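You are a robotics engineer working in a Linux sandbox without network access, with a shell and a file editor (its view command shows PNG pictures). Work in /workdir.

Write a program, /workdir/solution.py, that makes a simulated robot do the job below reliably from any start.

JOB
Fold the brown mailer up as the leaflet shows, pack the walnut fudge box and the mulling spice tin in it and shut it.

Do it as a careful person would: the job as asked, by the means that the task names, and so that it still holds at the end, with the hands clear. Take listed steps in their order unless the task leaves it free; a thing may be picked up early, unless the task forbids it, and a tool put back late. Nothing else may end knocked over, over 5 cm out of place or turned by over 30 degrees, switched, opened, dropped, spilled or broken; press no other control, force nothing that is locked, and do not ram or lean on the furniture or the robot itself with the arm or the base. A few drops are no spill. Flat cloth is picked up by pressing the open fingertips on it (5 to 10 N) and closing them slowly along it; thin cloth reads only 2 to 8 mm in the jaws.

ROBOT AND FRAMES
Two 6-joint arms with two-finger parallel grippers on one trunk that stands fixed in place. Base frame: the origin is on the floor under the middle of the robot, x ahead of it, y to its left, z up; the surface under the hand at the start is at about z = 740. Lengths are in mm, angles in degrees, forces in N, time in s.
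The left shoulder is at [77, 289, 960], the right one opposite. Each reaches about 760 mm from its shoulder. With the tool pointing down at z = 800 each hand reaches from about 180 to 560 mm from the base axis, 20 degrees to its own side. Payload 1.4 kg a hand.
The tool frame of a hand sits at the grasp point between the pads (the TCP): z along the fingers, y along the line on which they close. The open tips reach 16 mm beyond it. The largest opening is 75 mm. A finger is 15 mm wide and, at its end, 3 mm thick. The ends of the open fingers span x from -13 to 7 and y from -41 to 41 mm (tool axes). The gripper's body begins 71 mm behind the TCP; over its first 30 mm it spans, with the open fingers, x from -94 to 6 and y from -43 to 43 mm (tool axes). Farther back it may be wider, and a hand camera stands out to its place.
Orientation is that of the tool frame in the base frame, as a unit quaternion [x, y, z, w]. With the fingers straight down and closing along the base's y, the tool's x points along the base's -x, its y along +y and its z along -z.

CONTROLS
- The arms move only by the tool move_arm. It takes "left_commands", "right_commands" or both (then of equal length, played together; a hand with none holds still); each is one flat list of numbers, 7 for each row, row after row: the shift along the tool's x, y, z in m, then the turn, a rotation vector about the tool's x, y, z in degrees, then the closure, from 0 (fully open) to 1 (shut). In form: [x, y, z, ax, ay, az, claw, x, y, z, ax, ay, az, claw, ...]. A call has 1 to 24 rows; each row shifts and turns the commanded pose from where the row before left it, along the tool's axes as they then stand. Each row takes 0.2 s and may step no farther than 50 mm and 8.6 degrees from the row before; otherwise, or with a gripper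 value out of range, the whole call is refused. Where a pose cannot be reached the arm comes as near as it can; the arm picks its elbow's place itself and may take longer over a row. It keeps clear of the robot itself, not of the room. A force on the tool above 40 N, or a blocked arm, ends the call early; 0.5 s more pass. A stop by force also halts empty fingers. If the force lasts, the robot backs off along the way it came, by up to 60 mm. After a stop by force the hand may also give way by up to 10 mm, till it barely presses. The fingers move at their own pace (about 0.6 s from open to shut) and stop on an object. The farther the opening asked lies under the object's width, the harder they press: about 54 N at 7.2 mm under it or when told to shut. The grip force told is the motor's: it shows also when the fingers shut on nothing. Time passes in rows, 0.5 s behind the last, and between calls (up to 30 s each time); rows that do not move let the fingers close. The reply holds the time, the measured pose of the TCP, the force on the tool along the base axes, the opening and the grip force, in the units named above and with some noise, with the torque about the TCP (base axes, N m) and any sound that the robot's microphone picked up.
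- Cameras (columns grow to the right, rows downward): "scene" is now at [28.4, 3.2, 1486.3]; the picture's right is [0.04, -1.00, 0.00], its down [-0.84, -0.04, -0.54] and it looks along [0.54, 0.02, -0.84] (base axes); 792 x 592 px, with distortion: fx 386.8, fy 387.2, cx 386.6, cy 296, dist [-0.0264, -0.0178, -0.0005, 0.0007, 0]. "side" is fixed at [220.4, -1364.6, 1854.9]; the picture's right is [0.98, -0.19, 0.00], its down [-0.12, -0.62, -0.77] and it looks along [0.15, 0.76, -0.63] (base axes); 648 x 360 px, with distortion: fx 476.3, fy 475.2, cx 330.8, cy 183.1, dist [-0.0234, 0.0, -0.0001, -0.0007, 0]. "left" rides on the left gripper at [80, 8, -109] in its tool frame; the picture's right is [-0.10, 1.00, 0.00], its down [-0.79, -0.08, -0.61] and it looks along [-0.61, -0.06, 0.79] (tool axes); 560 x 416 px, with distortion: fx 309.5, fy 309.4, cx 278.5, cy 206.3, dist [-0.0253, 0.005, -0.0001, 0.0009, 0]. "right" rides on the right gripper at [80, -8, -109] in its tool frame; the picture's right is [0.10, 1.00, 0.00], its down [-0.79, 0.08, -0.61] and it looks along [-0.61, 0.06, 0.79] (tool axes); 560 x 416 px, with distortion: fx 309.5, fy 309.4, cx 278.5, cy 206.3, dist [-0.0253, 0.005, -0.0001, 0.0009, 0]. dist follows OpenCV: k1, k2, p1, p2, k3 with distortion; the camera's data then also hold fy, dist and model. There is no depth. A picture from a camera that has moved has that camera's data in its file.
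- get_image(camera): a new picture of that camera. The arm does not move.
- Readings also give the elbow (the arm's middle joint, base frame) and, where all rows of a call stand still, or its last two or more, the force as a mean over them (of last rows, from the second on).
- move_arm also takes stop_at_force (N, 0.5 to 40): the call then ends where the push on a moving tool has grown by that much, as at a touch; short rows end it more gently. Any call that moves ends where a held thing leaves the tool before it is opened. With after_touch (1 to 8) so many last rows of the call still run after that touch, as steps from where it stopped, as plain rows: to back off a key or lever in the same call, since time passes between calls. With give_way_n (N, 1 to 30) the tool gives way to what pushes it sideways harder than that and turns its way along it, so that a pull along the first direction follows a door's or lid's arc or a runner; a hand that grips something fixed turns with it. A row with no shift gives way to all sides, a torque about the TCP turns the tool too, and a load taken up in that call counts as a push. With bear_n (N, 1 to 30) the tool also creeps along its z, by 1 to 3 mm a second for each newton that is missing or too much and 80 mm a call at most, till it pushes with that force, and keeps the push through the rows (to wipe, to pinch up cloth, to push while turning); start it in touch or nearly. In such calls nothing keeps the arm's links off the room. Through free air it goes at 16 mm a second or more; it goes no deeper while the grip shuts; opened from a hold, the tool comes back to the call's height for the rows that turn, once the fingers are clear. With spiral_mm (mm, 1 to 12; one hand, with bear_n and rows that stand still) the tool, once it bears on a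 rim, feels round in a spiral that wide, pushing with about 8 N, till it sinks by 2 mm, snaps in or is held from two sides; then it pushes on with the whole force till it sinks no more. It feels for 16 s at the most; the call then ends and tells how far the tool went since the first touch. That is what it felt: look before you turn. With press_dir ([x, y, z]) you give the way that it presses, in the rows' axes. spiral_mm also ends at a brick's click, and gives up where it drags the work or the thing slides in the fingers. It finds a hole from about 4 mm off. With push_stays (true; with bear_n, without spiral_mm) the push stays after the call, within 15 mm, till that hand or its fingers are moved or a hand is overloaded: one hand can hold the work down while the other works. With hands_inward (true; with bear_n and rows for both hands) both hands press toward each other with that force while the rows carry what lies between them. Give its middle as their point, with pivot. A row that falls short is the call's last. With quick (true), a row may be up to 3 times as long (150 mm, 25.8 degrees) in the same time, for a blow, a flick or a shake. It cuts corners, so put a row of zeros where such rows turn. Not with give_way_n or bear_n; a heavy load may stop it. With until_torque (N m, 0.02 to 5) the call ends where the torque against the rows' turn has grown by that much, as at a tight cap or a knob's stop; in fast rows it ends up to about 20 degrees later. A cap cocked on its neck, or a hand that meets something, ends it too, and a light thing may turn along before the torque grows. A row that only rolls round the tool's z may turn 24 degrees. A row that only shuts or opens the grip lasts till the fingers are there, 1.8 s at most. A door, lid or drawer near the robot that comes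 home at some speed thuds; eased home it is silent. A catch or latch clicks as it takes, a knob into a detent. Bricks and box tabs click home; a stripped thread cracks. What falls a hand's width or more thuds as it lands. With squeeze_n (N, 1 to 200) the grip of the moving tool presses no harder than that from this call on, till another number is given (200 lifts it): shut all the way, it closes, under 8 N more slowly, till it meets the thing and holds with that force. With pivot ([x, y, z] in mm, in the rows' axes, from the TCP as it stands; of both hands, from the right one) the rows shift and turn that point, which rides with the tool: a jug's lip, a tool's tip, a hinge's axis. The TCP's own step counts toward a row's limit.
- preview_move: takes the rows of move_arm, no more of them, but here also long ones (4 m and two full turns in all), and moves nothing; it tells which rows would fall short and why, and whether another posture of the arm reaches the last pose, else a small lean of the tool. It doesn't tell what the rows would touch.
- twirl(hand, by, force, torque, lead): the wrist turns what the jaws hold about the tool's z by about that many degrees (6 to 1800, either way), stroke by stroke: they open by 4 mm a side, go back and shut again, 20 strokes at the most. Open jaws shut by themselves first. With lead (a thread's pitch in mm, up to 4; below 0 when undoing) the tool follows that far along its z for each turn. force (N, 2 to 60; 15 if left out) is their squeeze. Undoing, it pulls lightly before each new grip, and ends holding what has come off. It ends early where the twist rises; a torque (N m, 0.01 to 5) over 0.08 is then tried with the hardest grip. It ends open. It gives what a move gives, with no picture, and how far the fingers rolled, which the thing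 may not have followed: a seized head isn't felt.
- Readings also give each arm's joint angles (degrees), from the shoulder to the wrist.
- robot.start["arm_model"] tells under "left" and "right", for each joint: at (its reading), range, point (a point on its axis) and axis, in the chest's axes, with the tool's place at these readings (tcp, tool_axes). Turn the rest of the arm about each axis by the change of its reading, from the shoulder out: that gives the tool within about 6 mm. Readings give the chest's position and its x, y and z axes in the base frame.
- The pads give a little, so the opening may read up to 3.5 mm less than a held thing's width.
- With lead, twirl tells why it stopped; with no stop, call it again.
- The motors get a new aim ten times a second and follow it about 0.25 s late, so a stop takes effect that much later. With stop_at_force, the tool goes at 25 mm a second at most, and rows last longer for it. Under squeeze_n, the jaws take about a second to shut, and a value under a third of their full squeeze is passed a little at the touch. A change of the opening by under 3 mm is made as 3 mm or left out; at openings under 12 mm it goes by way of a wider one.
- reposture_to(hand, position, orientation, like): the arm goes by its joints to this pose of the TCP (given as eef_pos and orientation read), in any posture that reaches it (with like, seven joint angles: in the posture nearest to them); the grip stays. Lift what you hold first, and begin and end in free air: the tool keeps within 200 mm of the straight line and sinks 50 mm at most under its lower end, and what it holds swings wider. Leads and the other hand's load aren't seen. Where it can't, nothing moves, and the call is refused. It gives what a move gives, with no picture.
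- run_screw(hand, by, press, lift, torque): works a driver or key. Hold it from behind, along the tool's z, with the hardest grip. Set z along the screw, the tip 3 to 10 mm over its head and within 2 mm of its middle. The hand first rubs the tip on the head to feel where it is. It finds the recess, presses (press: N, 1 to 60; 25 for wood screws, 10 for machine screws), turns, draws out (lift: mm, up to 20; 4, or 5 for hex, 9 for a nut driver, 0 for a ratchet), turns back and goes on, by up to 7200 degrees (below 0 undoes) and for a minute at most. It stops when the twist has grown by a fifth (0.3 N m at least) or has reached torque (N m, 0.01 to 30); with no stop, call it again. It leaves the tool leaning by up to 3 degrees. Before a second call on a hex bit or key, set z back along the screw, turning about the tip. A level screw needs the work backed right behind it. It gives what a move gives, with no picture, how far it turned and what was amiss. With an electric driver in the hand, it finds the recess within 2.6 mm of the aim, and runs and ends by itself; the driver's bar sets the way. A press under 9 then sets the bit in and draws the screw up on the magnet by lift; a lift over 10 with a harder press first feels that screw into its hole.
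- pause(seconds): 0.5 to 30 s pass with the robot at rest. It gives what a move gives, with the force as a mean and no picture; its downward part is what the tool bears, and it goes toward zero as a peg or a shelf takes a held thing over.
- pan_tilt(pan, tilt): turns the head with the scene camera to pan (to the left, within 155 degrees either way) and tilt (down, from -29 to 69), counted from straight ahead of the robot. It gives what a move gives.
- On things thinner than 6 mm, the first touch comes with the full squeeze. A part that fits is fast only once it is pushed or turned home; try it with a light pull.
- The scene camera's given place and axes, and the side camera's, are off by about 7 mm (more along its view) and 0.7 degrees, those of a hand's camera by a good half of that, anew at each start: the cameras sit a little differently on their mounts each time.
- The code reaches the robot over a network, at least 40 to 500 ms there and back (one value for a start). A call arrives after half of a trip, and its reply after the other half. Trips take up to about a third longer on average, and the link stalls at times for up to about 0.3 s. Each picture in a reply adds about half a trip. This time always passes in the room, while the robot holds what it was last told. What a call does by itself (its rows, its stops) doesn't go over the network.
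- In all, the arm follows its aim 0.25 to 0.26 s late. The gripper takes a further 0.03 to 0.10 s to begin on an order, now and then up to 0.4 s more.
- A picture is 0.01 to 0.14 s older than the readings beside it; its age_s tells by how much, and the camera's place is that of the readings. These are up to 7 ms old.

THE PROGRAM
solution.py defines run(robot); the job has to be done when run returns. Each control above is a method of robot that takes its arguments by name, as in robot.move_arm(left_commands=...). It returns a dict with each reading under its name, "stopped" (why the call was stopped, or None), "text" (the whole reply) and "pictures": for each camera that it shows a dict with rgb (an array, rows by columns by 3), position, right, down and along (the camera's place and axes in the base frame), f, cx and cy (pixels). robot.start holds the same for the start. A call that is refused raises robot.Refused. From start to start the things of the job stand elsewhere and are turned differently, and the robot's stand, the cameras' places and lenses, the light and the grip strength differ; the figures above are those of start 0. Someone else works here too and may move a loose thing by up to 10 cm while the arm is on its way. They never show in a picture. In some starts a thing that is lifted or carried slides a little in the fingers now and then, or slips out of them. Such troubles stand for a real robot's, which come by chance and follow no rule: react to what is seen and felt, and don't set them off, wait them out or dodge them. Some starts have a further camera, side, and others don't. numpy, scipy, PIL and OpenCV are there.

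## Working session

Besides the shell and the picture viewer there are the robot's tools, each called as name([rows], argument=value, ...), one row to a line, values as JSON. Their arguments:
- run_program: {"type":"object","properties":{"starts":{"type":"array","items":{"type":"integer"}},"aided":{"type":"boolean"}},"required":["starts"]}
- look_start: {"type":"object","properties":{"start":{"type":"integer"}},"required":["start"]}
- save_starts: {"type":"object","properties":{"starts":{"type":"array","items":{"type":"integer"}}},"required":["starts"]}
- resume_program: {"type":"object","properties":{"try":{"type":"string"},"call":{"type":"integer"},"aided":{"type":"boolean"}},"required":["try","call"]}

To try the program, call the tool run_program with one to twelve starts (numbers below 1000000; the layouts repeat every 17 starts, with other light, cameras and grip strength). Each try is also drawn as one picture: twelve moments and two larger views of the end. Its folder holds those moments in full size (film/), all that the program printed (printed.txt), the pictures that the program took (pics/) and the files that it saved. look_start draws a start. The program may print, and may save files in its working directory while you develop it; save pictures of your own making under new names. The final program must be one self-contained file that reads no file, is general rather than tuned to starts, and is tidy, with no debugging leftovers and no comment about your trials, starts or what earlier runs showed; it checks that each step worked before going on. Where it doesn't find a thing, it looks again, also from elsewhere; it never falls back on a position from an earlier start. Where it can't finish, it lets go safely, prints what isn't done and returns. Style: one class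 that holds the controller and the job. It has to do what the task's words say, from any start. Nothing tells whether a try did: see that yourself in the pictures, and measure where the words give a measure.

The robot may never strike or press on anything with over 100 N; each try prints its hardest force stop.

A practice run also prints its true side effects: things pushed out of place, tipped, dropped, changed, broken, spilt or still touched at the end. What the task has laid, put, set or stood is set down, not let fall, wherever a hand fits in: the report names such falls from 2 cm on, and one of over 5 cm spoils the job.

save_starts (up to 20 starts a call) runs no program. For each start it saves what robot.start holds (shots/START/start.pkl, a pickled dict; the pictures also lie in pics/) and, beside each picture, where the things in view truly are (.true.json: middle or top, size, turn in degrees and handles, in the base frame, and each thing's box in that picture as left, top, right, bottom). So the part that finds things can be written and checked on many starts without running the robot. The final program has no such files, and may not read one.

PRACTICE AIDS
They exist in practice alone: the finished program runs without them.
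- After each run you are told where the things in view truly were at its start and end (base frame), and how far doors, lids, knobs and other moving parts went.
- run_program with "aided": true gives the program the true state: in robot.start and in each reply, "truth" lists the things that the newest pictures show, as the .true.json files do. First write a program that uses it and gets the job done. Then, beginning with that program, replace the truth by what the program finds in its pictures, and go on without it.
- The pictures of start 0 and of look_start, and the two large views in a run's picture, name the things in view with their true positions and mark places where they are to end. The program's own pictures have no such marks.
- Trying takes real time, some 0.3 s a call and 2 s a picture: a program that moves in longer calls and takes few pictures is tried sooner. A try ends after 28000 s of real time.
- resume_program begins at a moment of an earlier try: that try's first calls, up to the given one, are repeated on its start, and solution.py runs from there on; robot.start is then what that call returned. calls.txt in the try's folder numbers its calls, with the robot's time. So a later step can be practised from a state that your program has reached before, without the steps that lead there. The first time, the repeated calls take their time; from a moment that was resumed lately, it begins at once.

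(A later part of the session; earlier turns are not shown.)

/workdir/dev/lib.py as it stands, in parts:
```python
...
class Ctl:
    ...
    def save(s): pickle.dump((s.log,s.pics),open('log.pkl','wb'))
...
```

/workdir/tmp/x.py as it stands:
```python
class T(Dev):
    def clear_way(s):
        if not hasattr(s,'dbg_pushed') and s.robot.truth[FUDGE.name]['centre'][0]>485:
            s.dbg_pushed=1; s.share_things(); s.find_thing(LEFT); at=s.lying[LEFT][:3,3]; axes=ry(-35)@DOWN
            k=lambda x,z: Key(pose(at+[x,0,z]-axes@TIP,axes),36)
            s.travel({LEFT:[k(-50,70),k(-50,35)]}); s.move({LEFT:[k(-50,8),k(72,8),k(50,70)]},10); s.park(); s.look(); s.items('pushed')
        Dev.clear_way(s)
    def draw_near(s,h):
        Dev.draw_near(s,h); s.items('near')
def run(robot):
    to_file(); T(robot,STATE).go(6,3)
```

View /workdir/tmp/v127.png

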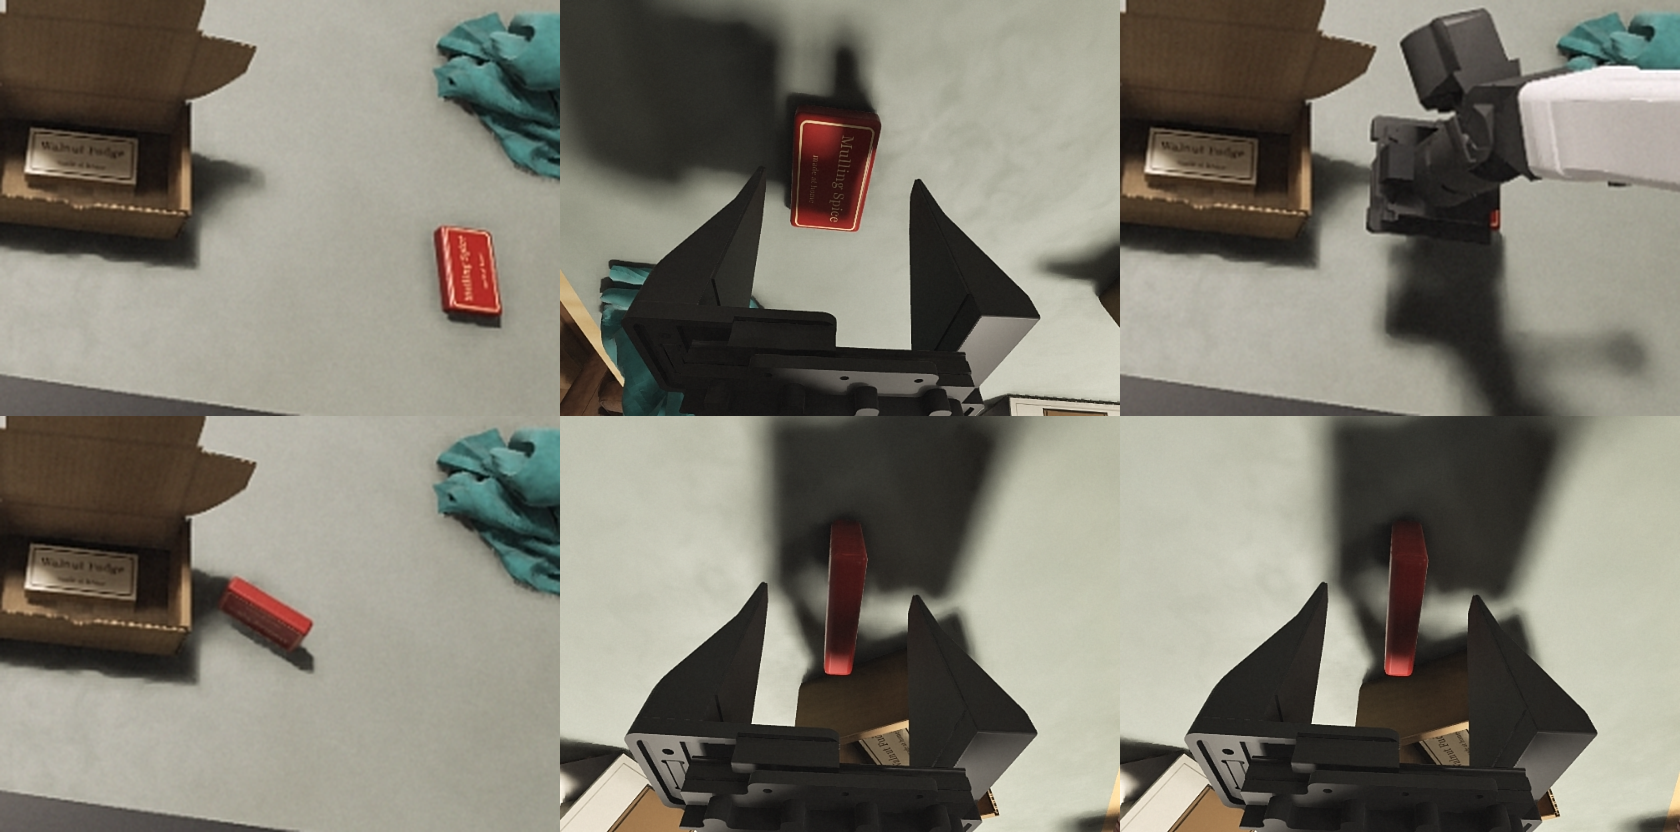

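```bash
cd /workdir; cat src/5_fold.py; ls runs/084_start128/pics | grep png | tr '\n' ' '; echo; ls runs/084_start125/pics | grep png | tr '\n' ' '; ls runs/084_start128 runs/084_start128/film
```

```text
    # ---------------------------------------------------------------- folding

    def pinch(self, hand, end, roll, width, pin=47, ask=None, lift=-.5, force=19.5, lean=30, v=118):
        """The waypoint with one fingertip pressed down inside a wall's crease, and the other beyond that wall.

        The end is 1 for the back wall and -1 for the front wall; the hand rolls about the pressed tip."""
        tip = np.array([5, -end * (width / 2 + 1.2), 16])
        goal = self.spot(hand, [pin * end, v, CARD + lift], ry(-end * roll) @ rx(-lean) @ rz(-90) @ DOWN, tip)
        lever = goal[:3, :3] @ (tip * [1, hand, 0]) * (1 if roll > -1 else .75)
        return Key(goal, width if ask is None else ask, wrench([0, 0, force], lever))

    def lift_wall(self, wall):
        """Pinch a wall's edge off the table, take a deeper hold of it hand by hand, and roll it half way up.

        While it lies low, the jaws never shut so far that the inner fingertip could slide past the crease."""
        def keys(hands, *stages):
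            return {hand: [self.pinch(hand, end, roll, width, pin + aim[hand] + on, v=116 if end > 0 else 84, **options)
                           for roll, width, on, options in stages] for hand in hands}

        def finger(hand, way):
            tip = [5, way * end * hand * self.opening(hand) / 2, 16]
            return end * place(inverse(self.box) @ self.where(hand), tip)[0]

        def land(hands):
            self.move(keys(hands, (2, OPEN, 0, dict(free, lift=1)), (2, OPEN, 0, {})), 3)
            self.dbg('landed', hands)

        def grip(hands, roll, ask):
            self.move(keys(hands, *[(roll, OPEN, 0, {})] * 2, *[(roll, 69, -2, dict(ask=ask))] * 5), 4, squeeze_n=5)
            self.dbg('gripped', hands)

        def holders():
            return [hand for hand in NAME if self.squeeze(hand) > 1.5]

        def loosen(hands, roll):
            self.move(keys(hands, (roll, 70, 1, dict(ask=OPEN, force=8)), (roll, OPEN, 0, dict(free, lift=0)),
                           (min(roll, 8), OPEN, 0, dict(free, lift=5)), (2, OPEN, 0, dict(free, lift=5))),
                      8, squeeze_n=20)

        end = 1 if wall == 'back' else -1
        edge, free, aim = 118 if end > 0 else 121.5, dict(force=0), dict.fromkeys(NAME, 0.)
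        shut, risen = edge - 57.5, self.folds[wall, 0] > 15
        for shift, roll in (0, -3), (0, -3), (2.5, -4), (-2.5, -2.2), (4, -3), (-4, -3), (0, -4), (0, -1.5):
            pin = edge - 69.5 + shift
            land(NAME)
            off = {hand: finger(hand, -1) - 1.2 - pin for hand in NAME}
            if risen or max(map(abs, off.values())) < 4:
                ask = shut - 5 * risen
                grip(NAME, roll, ask)
                self.move(keys(NAME, (4, 67, 1, dict(ask=ask)), (13, 65, 2, dict(ask=ask))), 5)
                self.dbg('up')
                for hand in sorted(NAME, key=self.squeeze):
                    if -hand in holders():
                        loosen([hand], 13)
                        land([hand])
                    if -hand in holders():
                        grip([hand], 0, shut - 2 - 10 * risen)
                if holders() == list(NAME):
                    reach = np.mean([finger(hand, 1) - 59 for hand in NAME]) / (edge - 59)
                    top = np.clip(58 - np.degrees(np.arccos(min(reach, .94))), 10, 38 if end > 0 else 33)
                    self.move(keys(NAME, (top / 2, 64, 2, dict(ask=shut - 3)), (top, 61, 3, dict(ask=48, lean=38))),
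                              6, squeeze_n=7)
                    self.dbg(f'top {top:.0f}')
                    if holders():
                        self.folds[wall, 0] = top + 15
                        return
            loosen(NAME, 6)
            self.refit()
            aim = {hand: aim[hand] - np.clip(off[hand], -5, 5) for hand in NAME}
        raise Stuck('a wall does not come off the table')

    def raise_wall(self, wall):
        """Bend the back or front wall well past upright by its ears, so that it stays standing when let go."""
        end = 1 if wall == 'back' else -1

        def key(hand, roll, width, **options):
            return self.pinch(hand, end, roll, width, **{**dict(pin=52, lean=45, force=14), **options})

        def regrip(hand):
            loose = self.key[hand]._replace(width=OPEN, force=(0, 0, 6))
            self.move({hand: [loose, loose, key(hand, 20, 70, force=0, lift=3), key(hand, 5, 66, force=0, lift=2),
                              key(hand, 2, 62), key(hand, 1, 50), *[key(hand, 0, 42)] * 3]}, 9, squeeze_n=20)
            self.dbg('regrip')

        def release(hands):
            self.move({hand: [key(hand, min(roll, 44), 30), key(hand, min(roll, 42), 50),
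                              key(hand, 38, 66, force=0, lift=0), key(hand, 38, 66, force=0, lift=7, pin=pin)]
                       for hand in hands}, 2.5 if LEFT in hands else 6)
            self.dbg('loose')
            self.move({hand: key(hand, 38, 66, force=0, lift=20, v=190, pin=pin) for hand in hands}, 20)

        if wall == 'front':
            self.bench = self.home @ pose([-20, 0, 0])
        if self.folds['front', 0] < 15 and (apart(self.box, self.bench) > 45 or (self.bench - self.box)[0, 3] > 28):
            self.slide()
            self.park()
            self.survey()
        if self.folds[wall, 0] < 15:
            self.approach({hand: [key(hand, 2, OPEN, force=0, lift=lift, pin=50, lean=30, v=116 if end > 0 else 84)
                                  for lift in (70, 10)] for hand in NAME})
        else:
            self.approach({hand: [key(hand, 20, OPEN, force=0, lift=lift, v=215) for lift in (80, 22)]
                           for hand in NAME})
            self.move({hand: [key(hand, 20, OPEN, force=0, lift=lift) for lift in (16, 6)] for hand in NAME}, 12)
        if self.folds[wall, 0] < 45:
            self.lift_wall(wall)
        most, width, pin = (50, 11, 50) if end > 0 else (45, 8, 42)
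        roll = next((roll for roll in range(most, 38, -2)
                     if all(self.reaches(hand, [key(hand, roll, width).pose], 5) for hand in NAME)), 38)
        for _ in range(3):
            self.refit()
            for hand in sorted(NAME, key=self.squeeze):
                regrip(hand)
            if max(map(self.opening, NAME)) < 50:
                self.move({hand: [key(hand, 8, 28), key(hand, roll, width, lift=-1.5)] for hand in NAME}, 7)
                self.dbg(f'over {roll}')
                break
            self.move({hand: key(hand, 34, self.opening(hand), ask=42) for hand in NAME}, 7)
            self.dbg('stroke')
        if max(map(self.opening, NAME)) > 25:
            release(NAME)
            raise Stuck('the jaws have jammed on an ear')
        if end > 0:
            self.robot.pause(seconds=9)
            release(NAME)
        else:
            release([RIGHT])
            self.crease_front(RIGHT)
            release([LEFT])

    def crease_front(self, hand):
        """Press the bent front wall down as far as its ears allow, so that it stays all but upright."""
        def key(angle, gap=0., force=0.):
            point = np.array([-59, 35, CARD / 2]) + ry(angle) @ [-54, 0, 0]
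            touch = self.against(hand, 'front', dict(front=angle), point, rx(-20) @ rz(-90) @ DOWN,
                                 ry(angle) @ [0, 0, -1], gap)
            return touch._replace(force=self.box[:3, :3] @ [-min(force, 8), 0, force])

        self.travel({hand: [Key(raised(self.key[hand].pose, 50), 0), raised(key(110, 5).pose, 50)]})
        self.move({hand: [key(110, 5), key(120, 1), key(130, 0, 3), key(137, 0, 8), key(143, 0, 19)]}, 8)
        self.dbg('press')
        self.robot.pause(seconds=9)
        self.dbg('dwelt')
        pressed = self.where(hand)
        self.move({hand: [Key(pressed, force=(0, 0, 4)), pressed @ pose([0, 0, -15])]}, 4)
        self.dbg('eased')
        self.move({hand: pressed @ pose([0, 0, -95])}, 20)
        self.dbg('off')

    def wall_stands(self, wall):
        angles = [65, *range(0, 91, 10)] if wall == 'back' else [81, *range(0, 60, 10), *range(60, 100, 3)]
        self.survey([{(wall, 0): angle} for angle in angles])
        if wall == 'back':
            return self.folds[wall, 0] > 50
        self.folds[wall, 0] += 5 * (self.folds[wall, 0] > 30)
        return self.folds[wall, 0] > 76
000_left.png 000_right.png 000_scene.png 000_side.png 006_scene.png 010_left.png 013_left.png 017_left.png 021_left.png 024_left.png 028_left.png 033_left.png 037_left.png 040_left.png 044_left.png 048_left.png 052_left.png 072_scene.png 076_right.png 079_right.png 083_right.png 086_right.png 090_right.png 095_right.png 098_right.png 102_right.png 105_right.png 109_right.png 112_right.png 116_right.png 133_scene.png 134_scene.png 135_scene.png 136_scene.png 139_left.png 155_scene.png 156_scene.png 157_scene.png 161_scene.png 169_scene.png 173_scene.png 185_scene.png 201_scene.png 202_scene.png 206_scene.png 213_scene.png 217_scene.png 231_scene.png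 235_scene.png 247_scene.png 267_scene.png 270_scene.png 278_scene.png 297_scene.png 300_scene.png 306_scene.png 326_scene.png 329_scene.png 335_scene.png 373_scene.png 376_scene.png 382_scene.png 408_scene.png 412_scene.png 425_scene.png 426_scene.png 427_scene.png 430_left.png 438_scene.png 449_scene.png 450_scene.png 451_scene.png 454_right.png 463_scene.png 473_scene.png 474_scene.png 477_scene.png 485_scene.png 508_scene.png 511_scene.png 519_scene.png 532_scene.png 535_scene.png 541_scene.png 555_scene.png 558_scene.png 582_scene.png 585_left.png 
000_left.png 000_right.png 000_scene.png 000_side.png 006_scene.png 010_left.png 013_left.png 017_left.png 020_left.png 024_left.png 028_left.png 032_left.png 035_left.png 039_left.png 042_left.png 046_left.png 052_left.png 072_scene.png 076_right.png 079_right.png 083_right.png 086_right.png 090_right.png 093_right.png 097_right.png 100_right.png 104_right.png 107_right.png 111_right.png 116_right.png 135_scene.png 136_scene.png 137_scene.png 138_scene.png 143_left.png 144_right.png 161_scene.png 162_scene.png 163_scene.png 167_scene.png 175_scene.png 179_scene.png 191_scene.png 202_scene.png 206_scene.png 218_scene.png 237_scene.png 240_scene.png 248_scene.png 267_scene.png 270_scene.png 276_scene.png 295_scene.png 298_scene.png 304_scene.png 345_scene.png 348_scene.png 356_scene.png 382_scene.png 386_scene.png 399_scene.png 400_scene.png 401_scene.png 404_left.png 412_scene.png 422_scene.png 423_scene.png 424_scene.png 427_right.png 435_scene.png 445_scene.png 446_scene.png 449_scene.png 457_scene.png 480_scene.png 483_scene.png 491_scene.png 504_scene.png 507_scene.png 513_scene.png 526_scene.png 529_scene.png 554_scene.png 557_left.png runs/084_start128:
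calls.txt
film
film.png
pics
printed.txt
solution.py

runs/084_start128/film:
00_0s.png
01_89s.png
02_199s.png
03_363s.png
04_476s.png
05_604s.png
06_680s.png
07_716s.png
08_755s.png
09_828s.png
10_885s.png
11_984s.png
```

View /workdir/runs/084_start128/film.png

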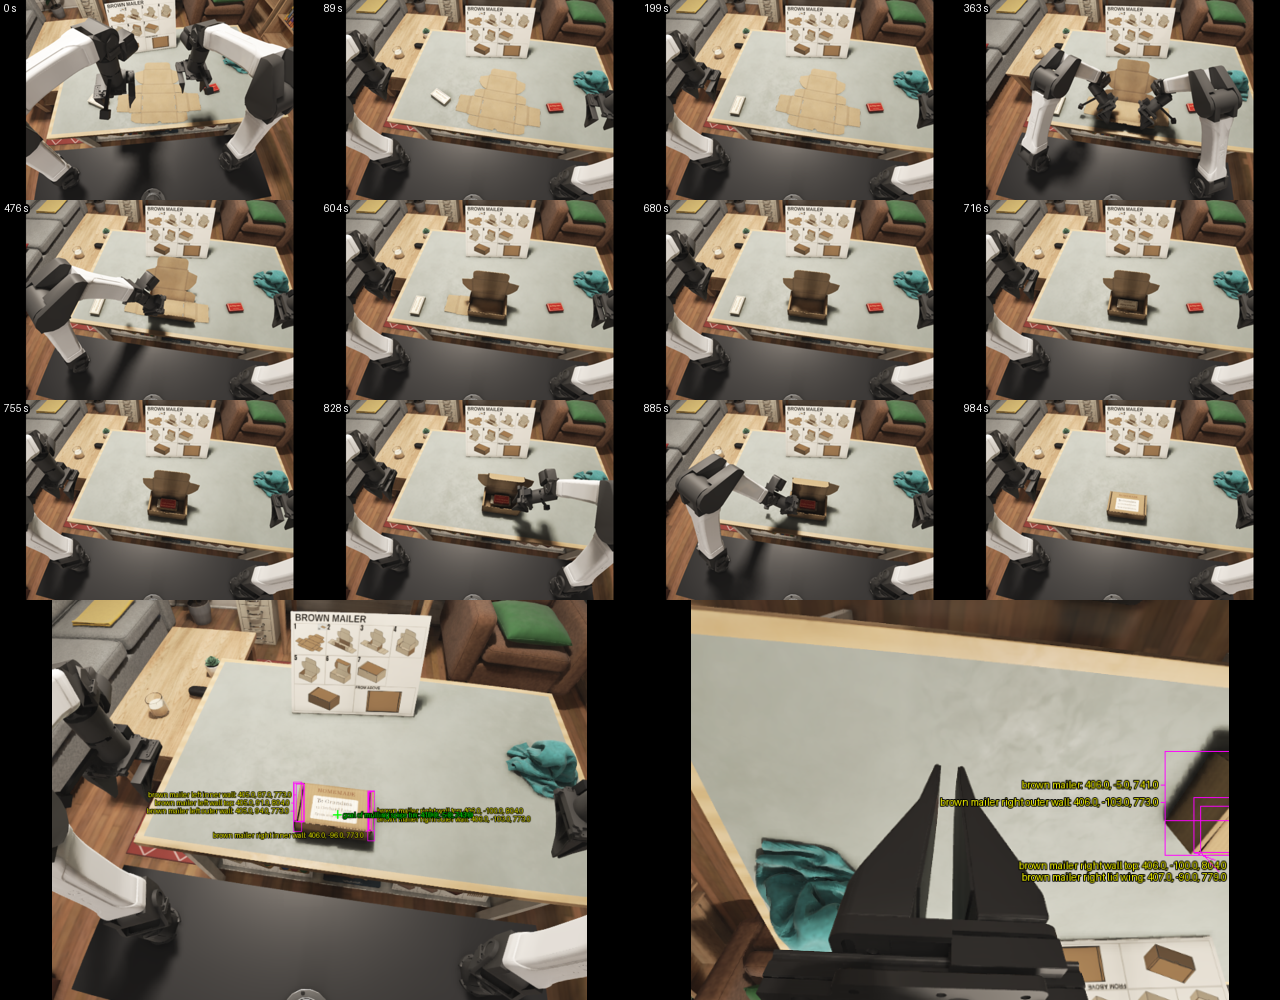

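```bash
cd /workdir; python3 -c "
from PIL import Image
names=[('125','526_scene'),('125','554_scene'),('125','557_left'),('128','173_scene'),('128','185_scene'),('128','201_scene')]
W=Image.new('RGB',(1680,832))
for i,(s,n) in enumerate(names):
    im=Image.open(f'runs/084_start{s}/pics/{n}.png').convert('RGB')
    if 'scene' in n: im=im.crop((270,190,590,428)).resize((560,416),Image.LANCZOS)
    W.paste(im,(560*(i%3),416*(i//3)))
W.save('tmp/v127.png')
"; sed -n 143,215p runs/084_start128/calls.txt | tr '\n' ';'; echo; cat dev/go.sh; cat dev/mk.sh; ls dev
```

```text
143 220.1 s get_image;144 225.3 s move_arm;145 226.1 s reposture_to;146 226.9 s reposture_to;147 226.9 s get_image;148 229.8 s move_arm;149 232.1 s move_arm;150 233.7 s move_arm;151 235.5 s move_arm;152 237.1 s move_arm;153 239.3 s move_arm;154 241.1 s move_arm;155 242.7 s move_arm;156 244.8 s move_arm;157 247.5 s move_arm;158 247.6 s get_image;159 252.1 s move_arm;160 255.9 s move_arm;161 258.5 s move_arm;162 260.3 s move_arm;163 261.8 s move_arm;164 263.0 s move_arm;165 264.4 s move_arm;166 265.9 s move_arm;167 267.1 s move_arm;168 271.9 s move_arm;169 272.7 s reposture_to;170 277.3 s move_arm;171 278.0 s reposture_to;172 278.1 s get_image;173 280.2 s get_image;174 285.1 s move_arm;175 285.8 s reposture_to;176 286.6 s reposture_to;177 286.6 s get_image;178 291.4 s move_arm;179 293.4 s move_arm;180 296.0 s move_arm;181 299.2 s move_arm;182 300.0 s reposture_to;183 300.7 s reposture_to;184 300.8 s get_image;185 306.3 s move_arm;186 307.0 s reposture_to;187 307.8 s reposture_to;188 307.8 s get_image;189 310.4 s move_arm;190 312.3 s move_arm;191 314.9 s move_arm;192 316.5 s move_arm;193 317.7 s move_arm;194 320.1 s move_arm;195 321.7 s move_arm;196 322.8 s move_arm;197 326.7 s move_arm;198 327.5 s reposture_to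;199 331.2 s move_arm;200 332.0 s reposture_to;201 332.1 s get_image;202 339.1 s move_arm;203 339.9 s reposture_to;204 340.7 s reposture_to;205 340.7 s get_image;206 343.3 s move_arm;207 346.2 s move_arm;208 347.7 s move_arm;209 349.7 s move_arm;210 351.3 s move_arm;211 353.4 s move_arm;212 355.2 s move_arm;213 356.8 s move_arm;214 359.9 s move_arm;215 362.9 s move_arm;
#!/bin/bash
# go.sh RUNsSTART STATE LAST : build for a resume, and tell the call number
d=$(ls -d /workdir/runs/${1/s/_start}); (echo "LAST=$3"; cat /workdir/dev/s4.py; [ -n "$4" ] && echo "$4") > /workdir/tmp/x.py
/workdir/dev/mk.sh tmp/x.py $d/state_$2.txt; echo $(basename $d) $(grep -h "^== $2:" $d/log.txt $d/printed.txt 2>/dev/null)
#!/bin/bash
# usage: mk.sh experiment.py [state file]
cd /workdir; cat src/[0-8]*.py dev/harness.py > solution.py
if [ -n "$2" ]; then echo "STATE='$(cat $2)'" >> solution.py; else echo "STATE=None" >> solution.py; fi
cat $1 >> solution.py; cat src/[0-8]*.py dev/harness.py > dev/job.py; python3 -c "import ast;ast.parse(open('solution.py').read())"
a1.py
a2.py
a3.py
a4.py
a5.py
a6.py
a7.py
a8.py
a9.py
dry.py
e10.py
e11.py
e12.py
e13.py
e14.py
e15.py
e16.py
e17.py
e18.py
e19.py
e2.py
e20.py
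e21.py
e22.py
e23.py
e24.py
e25.py
e26.py
e27.py
e28.py
e29.py
e3.py
e30.py
e31.py
e32.py
e33.py
e4.py
e5.py
e6.py
e7.py
e8.py
e9.py
ed.py
fake.py
final.py
fit.py
full.py
geo.py
go.sh
harness.py
job.py
lg.py
lib.py
mk.sh
p10.py
p2.py
p3.py
p4.py
p5.py
p6.py
p7.py
p8.py
p9.py
patch1.py
pp.py
s4.py
sheet.py
t1.py
t10.py
t11.py
t12.py
t13.py
t14.py
t15.py
t16.py
t17.py
t18.py
t2.py
t20.py
t3.py
t4.py
t5.py
t6.py
t7.py
t8.py
t9.py
t_tmp.py
v1.py
v2.py
v3.py
v4.py
v5.py
v6.py
v7.py
vis.py
w1.py
w2.py
x1.py
x2.py
x3.py
y1.py
y2.py
```

View /workdir/tmp/v127.png

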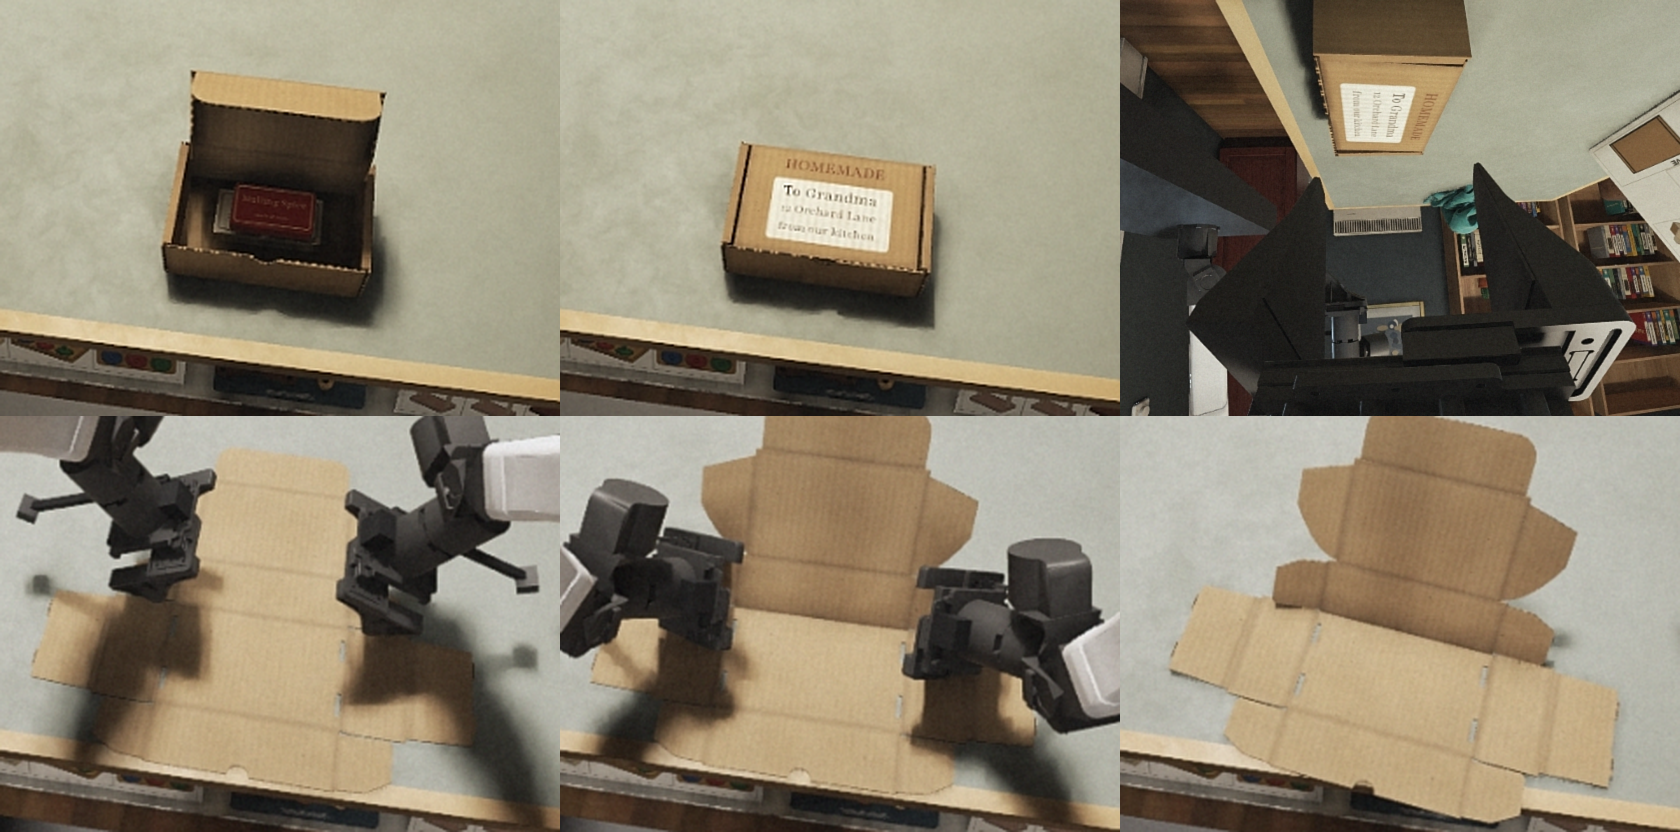

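```bash
cd /workdir; cp -r src src_084; cp solution.py tmp/solution_084.py
grep -l "not in the jaws" runs/*/printed.txt runs/*/log.txt 2>/dev/null | xargs grep -c "not in the jaws"; cat dev/harness.py; cat dev/s4.py; cat dev/full.py
```

```text
runs/079_start102/printed.txt:1
runs/080_start110/printed.txt:1
runs/084_start127/printed.txt:3
runs/084_start129/printed.txt:1
runs/064_start13/log.txt:2
runs/071_start17/log.txt:1
runs/071_start23/log.txt:1


# ======================================================================== DEV
import pickle, base64, time, zlib
np.set_printoptions(precision=1, suppress=True, linewidth=170)
say=print; THINGS={LEFT:FUDGE,RIGHT:TIN}
def to_file():
    f=open('log.txt','w'); globals()['print']=lambda *a,**k: say(*a,**k,file=f,flush=True)
class Spy:
    def __init__(s, robot, n=0):
        s.t=0; s.r=robot; s.start=robot.start; s.n=n; s.truth={}; s.seen=[]; s.Refused=robot.Refused; s.note(robot.start)
    def note(s,r):
        for t in r.get('truth') or []: s.truth[t['name'].replace('brown mailer ','')]=t
        s.seen=[t['name'].replace('brown mailer ','') for t in r.get('truth') or []]; s.t=r.get('time_s',getattr(s,'t',0))
    def __getattr__(s,name):
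        def call(**kw):
            r=getattr(s.r,name)(**kw); s.n+=1; s.note(r)
            odd=[l for l in r['text'].split('\n') if l and not any(l.startswith(x) for x in ('time_s','left_','right_','chest','head','left joints','right joints'))]
            odd=[re.sub(r'\(the readings.*|; the commanded.*|the force on the tool passed its limit','',l) for l in odd if not l.startswith('stops so far')]
            if odd and name!='get_image': print('  [%d]'%s.n,' | '.join(odd)[:200])
            return r
        return call
class Dev(MailerJob):
    def __init__(s, robot, state=None):
        s.pics=[]
        if state is None: MailerJob.__init__(s, Spy(robot))
        else:
            d=pickle.loads(zlib.decompress(base64.b64decode(state))); s.robot=Spy(robot,d.pop('_n')); s.robot.truth={**d.pop('_truth'),**s.robot.truth}; s.lying={}; s.heard=''; s.clicked=set(); s.folds={}; s.__dict__.update(d); s.cargo=dict(THINGS); s.stowed={}; s.key={h:Key(*k) for h,k in s.key.items()}; s.reply=robot.start
    def mark(s,name):
        s.hold([LEFT],1)
        d={k:v for k,v in s.__dict__.items() if k not in('robot','reply','pics','cargo','stowed') and not k.startswith('dbg')}; d['key']={h:tuple(k) for h,k in s.key.items()}; d['_n']=s.robot.n; d['_truth']=s.robot.truth
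        open(f'state_{name}.txt','w').write(base64.b64encode(zlib.compress(pickle.dumps(d))).decode()); print(f'== {name}: call {s.robot.n} t={s.robot.t} cpu={time.process_time():.0f}')
    def look(s,hand=None):
        p=MailerJob.look(s,hand); s.pics.append({**{k:v for k,v in p.items() if k not in('light','tint','red','brown','pale')},'n':s.robot.n,'hand':hand,'box':s.box,'truth':dict(s.robot.truth),'seen':s.robot.seen,'tools':{h:(s.where(h),s.opening(h)) for h in NAME},'q':{h:s.motors(h) for h in NAME}}); return p
    def dump(s): pickle.dump(s.pics,open('pics.pkl','wb'))
    def show(s,h,tag=''):
        W=inverse(s.box)@s.where(h); K=inverse(s.box)@s.key[h].pose
        print(f'{s.robot.n} {tag} {NAME[h][0]} tip',place(W,TIP),'err',place(W,TIP)-place(K,TIP),'rot',turn_of(W[:3,:3]@K[:3,:3].T),'F',s.felt(h),'w',s.opening(h),'g',s.reply[NAME[h]+'_grasp_force'])
    def angles(s,tag=''):
        ab=lambda n:''.join(w[0] for w in n.split()) if ' ' in n else n
        m=s.robot.truth.get('brown mailer'); last=s.__dict__.setdefault('dbg_last',{}); out=[]
        b=np.array([*m['centre'][:2],m['yaw']+90,m['tilt']])
        if 'box' not in last or np.abs(b-last['box']).max()>=2: last['box']=b; out.append('box'+str(b.round().astype(int).tolist()))
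        for n,t in sorted(s.robot.truth.items()):
            if 'now' in t and n in s.robot.seen and abs(t['now']-last.get(n,0))>=2: last[n]=t['now']; out.append(f"{ab(n)}={t['now']:.0f}")
        print(s.robot.n,tag,' '.join(out),end=' ')
    def true_box(s):
        if type(s.robot.r).__name__=='Fake' and s.box is not None: return s.box
        m=s.robot.truth['brown mailer']; return pose([m['centre'][0],m['centre'][1],TABLE],rz(m['yaw']+90))
    def true_things(s):
        for h,t in THINGS.items():
            m=s.robot.truth[t.name]; s.lying[h]=pose([*m['centre'][:2],TABLE],rz(m['yaw']))
    def items(s,tag=''): print(tag,[(s.robot.truth[t.name]['centre'],s.robot.truth[t.name]['yaw'],s.robot.truth[t.name]['tilt']) for t in THINGS.values()])
    def dbg(s,tag,hands=(LEFT,RIGHT)):
        if s.has_truth(): s.angles(tag)
        else: print(s.robot.n,tag,end='')
        B=inverse(getattr(s,'world',np.eye(4))@s.true_box() if s.has_truth() else s.box)
        print('|',' '.join(f"{NAME[h][0]}"+'/'.join(str([round(x) if i<2 else round(x,1) for i,x in enumerate(place(B@s.where(h),[5,k*(s.opening(h)/2+1.2),16]).tolist())]) for k in ((1,-1) if s.opening(h)>8 else (0,)))+f" F{s.felt(h).round().astype(int).tolist()} w{s.opening(h):.0f} g{s.reply[NAME[h]+'_grasp_force']:.0f}" for h in hands).replace(', ',','))
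    def dbg_drift(s,h,after=False):
        if not after: s.dbg_was=s.reading(h); return
        d=twist_of(inverse(s.dbg_was)@s.reading(h)); e=twist_of(inverse(s.command[h])@s.reading(h))
        if np.linalg.norm(d[:3])>3 or np.linalg.norm(d[3:])>1 or np.linalg.norm(e[:3])>7: print('   drift',NAME[h],d.round(1).tolist(),'left',round(np.linalg.norm(e[:3]),1))
    def dbg_note(s,t): print('  ',t)
    def has_truth(s): return 'brown mailer' in s.robot.truth
    def dbg_off(s,box):
        if not s.has_truth(): return ''
        T=s.true_box()
        if not hasattr(s,'world'): s.world=pose((box[:3,3]-T[:3,3]))
        return 'off'+str(twist_of(inverse(s.world@T)@box)[[0,1,5]])
    def dbg_survey(s,p,fitted,share):
        f=' '.join(f"{''.join(w[0] for w in k[0].split()) if ' ' in k[0] else k[0]}{' LR'[k[1]].strip()}={v:.0f}" for k,v in s.folds.items() if abs(v)>=1 and k[0] not in('top','inner'))
        new=[w for w in f.split() if w not in getattr(s,'dbg_f','').split()]; s.dbg_f=f
        if s.has_truth(): s.angles('true')
        print(f'survey {share:.2f} {s.dbg_off(s.box)}',*new)
    def dbg_thing(s,h,at,clear):
        t=s.robot.truth.get(THINGS[h].name); e=''
        if t and hasattr(s,'world'): e=twist_of(inverse(s.world@on_table(*t['centre'][:2],t['yaw']))@at)[[0,1,5]]; e[2]=(e[2]+90)%180-90; e=f"off{e} z{t['centre'][2]} tilt{t['tilt']}"
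        print(f'   thing {NAME[h]} {at[:2,3]} clear {clear:.2f} {e}')
    def attempt(s,name,action,check):
        print('##',name)
        if getattr(s,'dbg_in',0): return MailerJob.attempt(s,name,action,check)
        s.tries=0; s.dbg_in=1
        def act():
            s.tries+=1
            if s.tries>s.most: raise SystemExit
            action()
        MailerJob.attempt(s,name,act,check); s.dbg_in=0; s.done+=1; s.log.append(f"{s.done}:{s.tries}"); s.mark(str(s.done))
    def go(s,last=99,most=3):
        s.most=most
        try:
            if not hasattr(s,'done'): s.done=0; s.log=[]; s.park(); s.find_blank(); print('blank',s.box[:2,3],twist_of(s.scene_fix),s.dbg_off(s.box))
            for step in s.steps()[s.done:last]: s.attempt(*step)
        except Stuck as e: print('STUCK',e)
        except SystemExit: print('GAVE UP')
        except Exception: import traceback; say(traceback.format_exc()[-600:])
        s.dump(); print('LOG',' '.join(s.log),'t',s.robot.t); say('LOG',' '.join(x for x in s.log if not x.endswith(':1')),'done',s.done,'t',s.robot.t)
def run(robot):
    to_file(); Dev(robot,STATE).go(LAST)
def run(robot):
    to_file(); Dev(robot,STATE).go()
```

```bash
cd /workdir; for r in 064_start13 071_start17 071_start23; do echo "--- $r"; grep -B5 -A9 "not in the jaws" runs/$r/log.txt | cut -c1-190 | head -40; done; for r in 079_start102 080_start110; do echo "--- $r"; cat runs/$r/printed.txt; done
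```

```text
--- 064_start13
   thing left [353. 332.] clear 0.93 off[ 1.4  1.7 -0.6] z750.0 tilt0
   thing right [ 360. -314.] clear 0.87 off[-2.1 -0.7 -1.7] z749.0 tilt0
   thing left [352. 330.] clear 0.97 off[ 3.1  0.4 -2. ] z750.0 tilt0
   thing right [ 363. -318.] clear 0.92 off[ 2.3  1.7 -0.2] z749.0 tilt0
  [87] stopped in row 1 (right hand): the held thing left the tool
clear the way: the mulling spice tin is not in the jaws
   thing left [358. 381.] clear 0.92 off[ 1.9 -3.  -3.5] z750.0 tilt0
   thing right [ 360. -314.] clear 0.93 off[-1.1 -0.9  0.4] z749.0 tilt0
   thing left [358. 381.] clear 0.92 off[ 1.9 -3.  -3.5] z750.0 tilt0
   thing right [ 360. -314.] clear 0.92 off[-1.1 -0.9  0.3] z749.0 tilt0
   thing right [ 360. -317.] clear 0.92 off[ 1.9 -1.2  3.2] z749.0 tilt0
   thing left [358. 381.] clear 0.92 off[ 1.9 -3.  -3.5] z750.0 tilt0
   thing right [ 358. -382.] clear 0.91 off[-0.   1.  -0.8] z749.0 tilt0
== 3: call 119 t=202.2 cpu=16
## lay the blank square
--
378 true  survey 0.92 off[ 1.4 -0.1 -0.2]
   thing left [411.4   5.9] clear 1.00 off[-0.  -1.6 -0.6] z753.0 tilt0
   outside 0.69 [476. 616.]
   thing left [476. 616.] clear 0.69 off[-605.9   94.8  -23. ] z753.0 tilt0
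   thing left [454. 620.] clear 0.24 off[-611.    73.1   -2.3] z753.0 tilt0
pack the walnut fudge box: the walnut fudge box is not in the jaws
393 true  survey 0.93 off[ 1.5 -0.2 -0.2]
   thing left [411.5   5.9] clear 1.00 off[-0.  -1.5 -0.6] z753.0 tilt0
   outside 0.65 [468. 624.]
GAVE UP
LOG 1:1 2:1 3:2 4:1 5:2 6:3 7:1 8:1 9:1 10:1 11:1 t 791.5
--- 071_start17
   thing left [430. 264.] clear 0.95 off[ 1.7  6.1 -1.5] z750.0 tilt0
   thing right [ 410. -350.] clear 0.91 off[-0.8 -3.  -0.5] z749.0 tilt0
   thing left [428. 263.] clear 0.99 off[ 2.8  4.2 -1.5] z750.0 tilt0
   thing right [ 409. -351.] clear 0.92 off[ 0.2 -4.  -0.5] z749.0 tilt0
  [125] stopped in row 16 (right hand): the held thing left the tool
clear the way: the mulling spice tin is not in the jaws
   thing left [361. 382.] clear 0.94 off[ 7.9 -3.1 -2.2] z750.0 tilt0
   thing right [ 360. -379.] clear 0.89 off[ 3.6 -2.7 -1.5] z749.0 tilt0
== 3: call 146 t=248.0 cpu=17
## lay the blank square
147 true  survey 0.94 off[ 0.  -0.1 -1. ]
152 slid box[380, -4, 6, 0] | l[66,153,1.0] F[-3,0,2] w0 g42 r[-77,-149,0.6] F[1,-6,6] w0 g31
153 led box[372, 5, 2, 0] | l[66,152,1.1] F[-1,0,4] w0 g41 r[-75,-148,0.7] F[2,-6,4] w0 g31
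   drift left [2.0, 0.2, -2.5, -0.1, 0.1, -0.1] left 0.8
158 true box[373, 9, 1, 0] survey 0.93 off[ 0.6 -0.5 -0.5]
--- 071_start23
== 12: call 383 t=666.3 cpu=38
## pack the mulling spice tin
   thing right [ 357. -382.] clear 0.89 off[ 0. -2.  0.] z749.0 tilt0
   thing right [ 360. -385.] clear 0.92 off[-3.   1.   1.4] z749.0 tilt0
  [393] stopped in row 7 (right hand): the held thing left the tool
pack the mulling spice tin: the mulling spice tin is not in the jaws
404 true  survey 0.89 off[ 2.4 -0.3 -0.4]
   thing right [356.4  42.7] clear 0.09 off[-128.8 -373.4  -58.7] z749.0 tilt0
   thing right [ 370. -350.] clear 0.83 off[-0.7 -1.9  0.3] z749.0 tilt0
   thing right [ 373. -350.] clear 0.66 off[-3.5 -0.8 -4. ] z749.0 tilt0
422 set  | r[-13,-7,28.6]/[37,-7,42.2] F[-1,0,0] w50 g9
428 true  survey 0.86 off[ 2.4 -0.4 -0.5]
   thing right [412.4   2.6] clear 0.60 off[-1.7 -2.6  5.8] z772.0 tilt0
== 13: call 430 t=728.5 cpu=41
## fold the tuck flap
--- 079_start102
pack the walnut fudge box: the walnut fudge box is not in the jaws
The mailer is folded, packed and shut.
--- 080_start110
clear the way: the mulling spice tin is not in the jaws
The mailer is folded, packed and shut.
```

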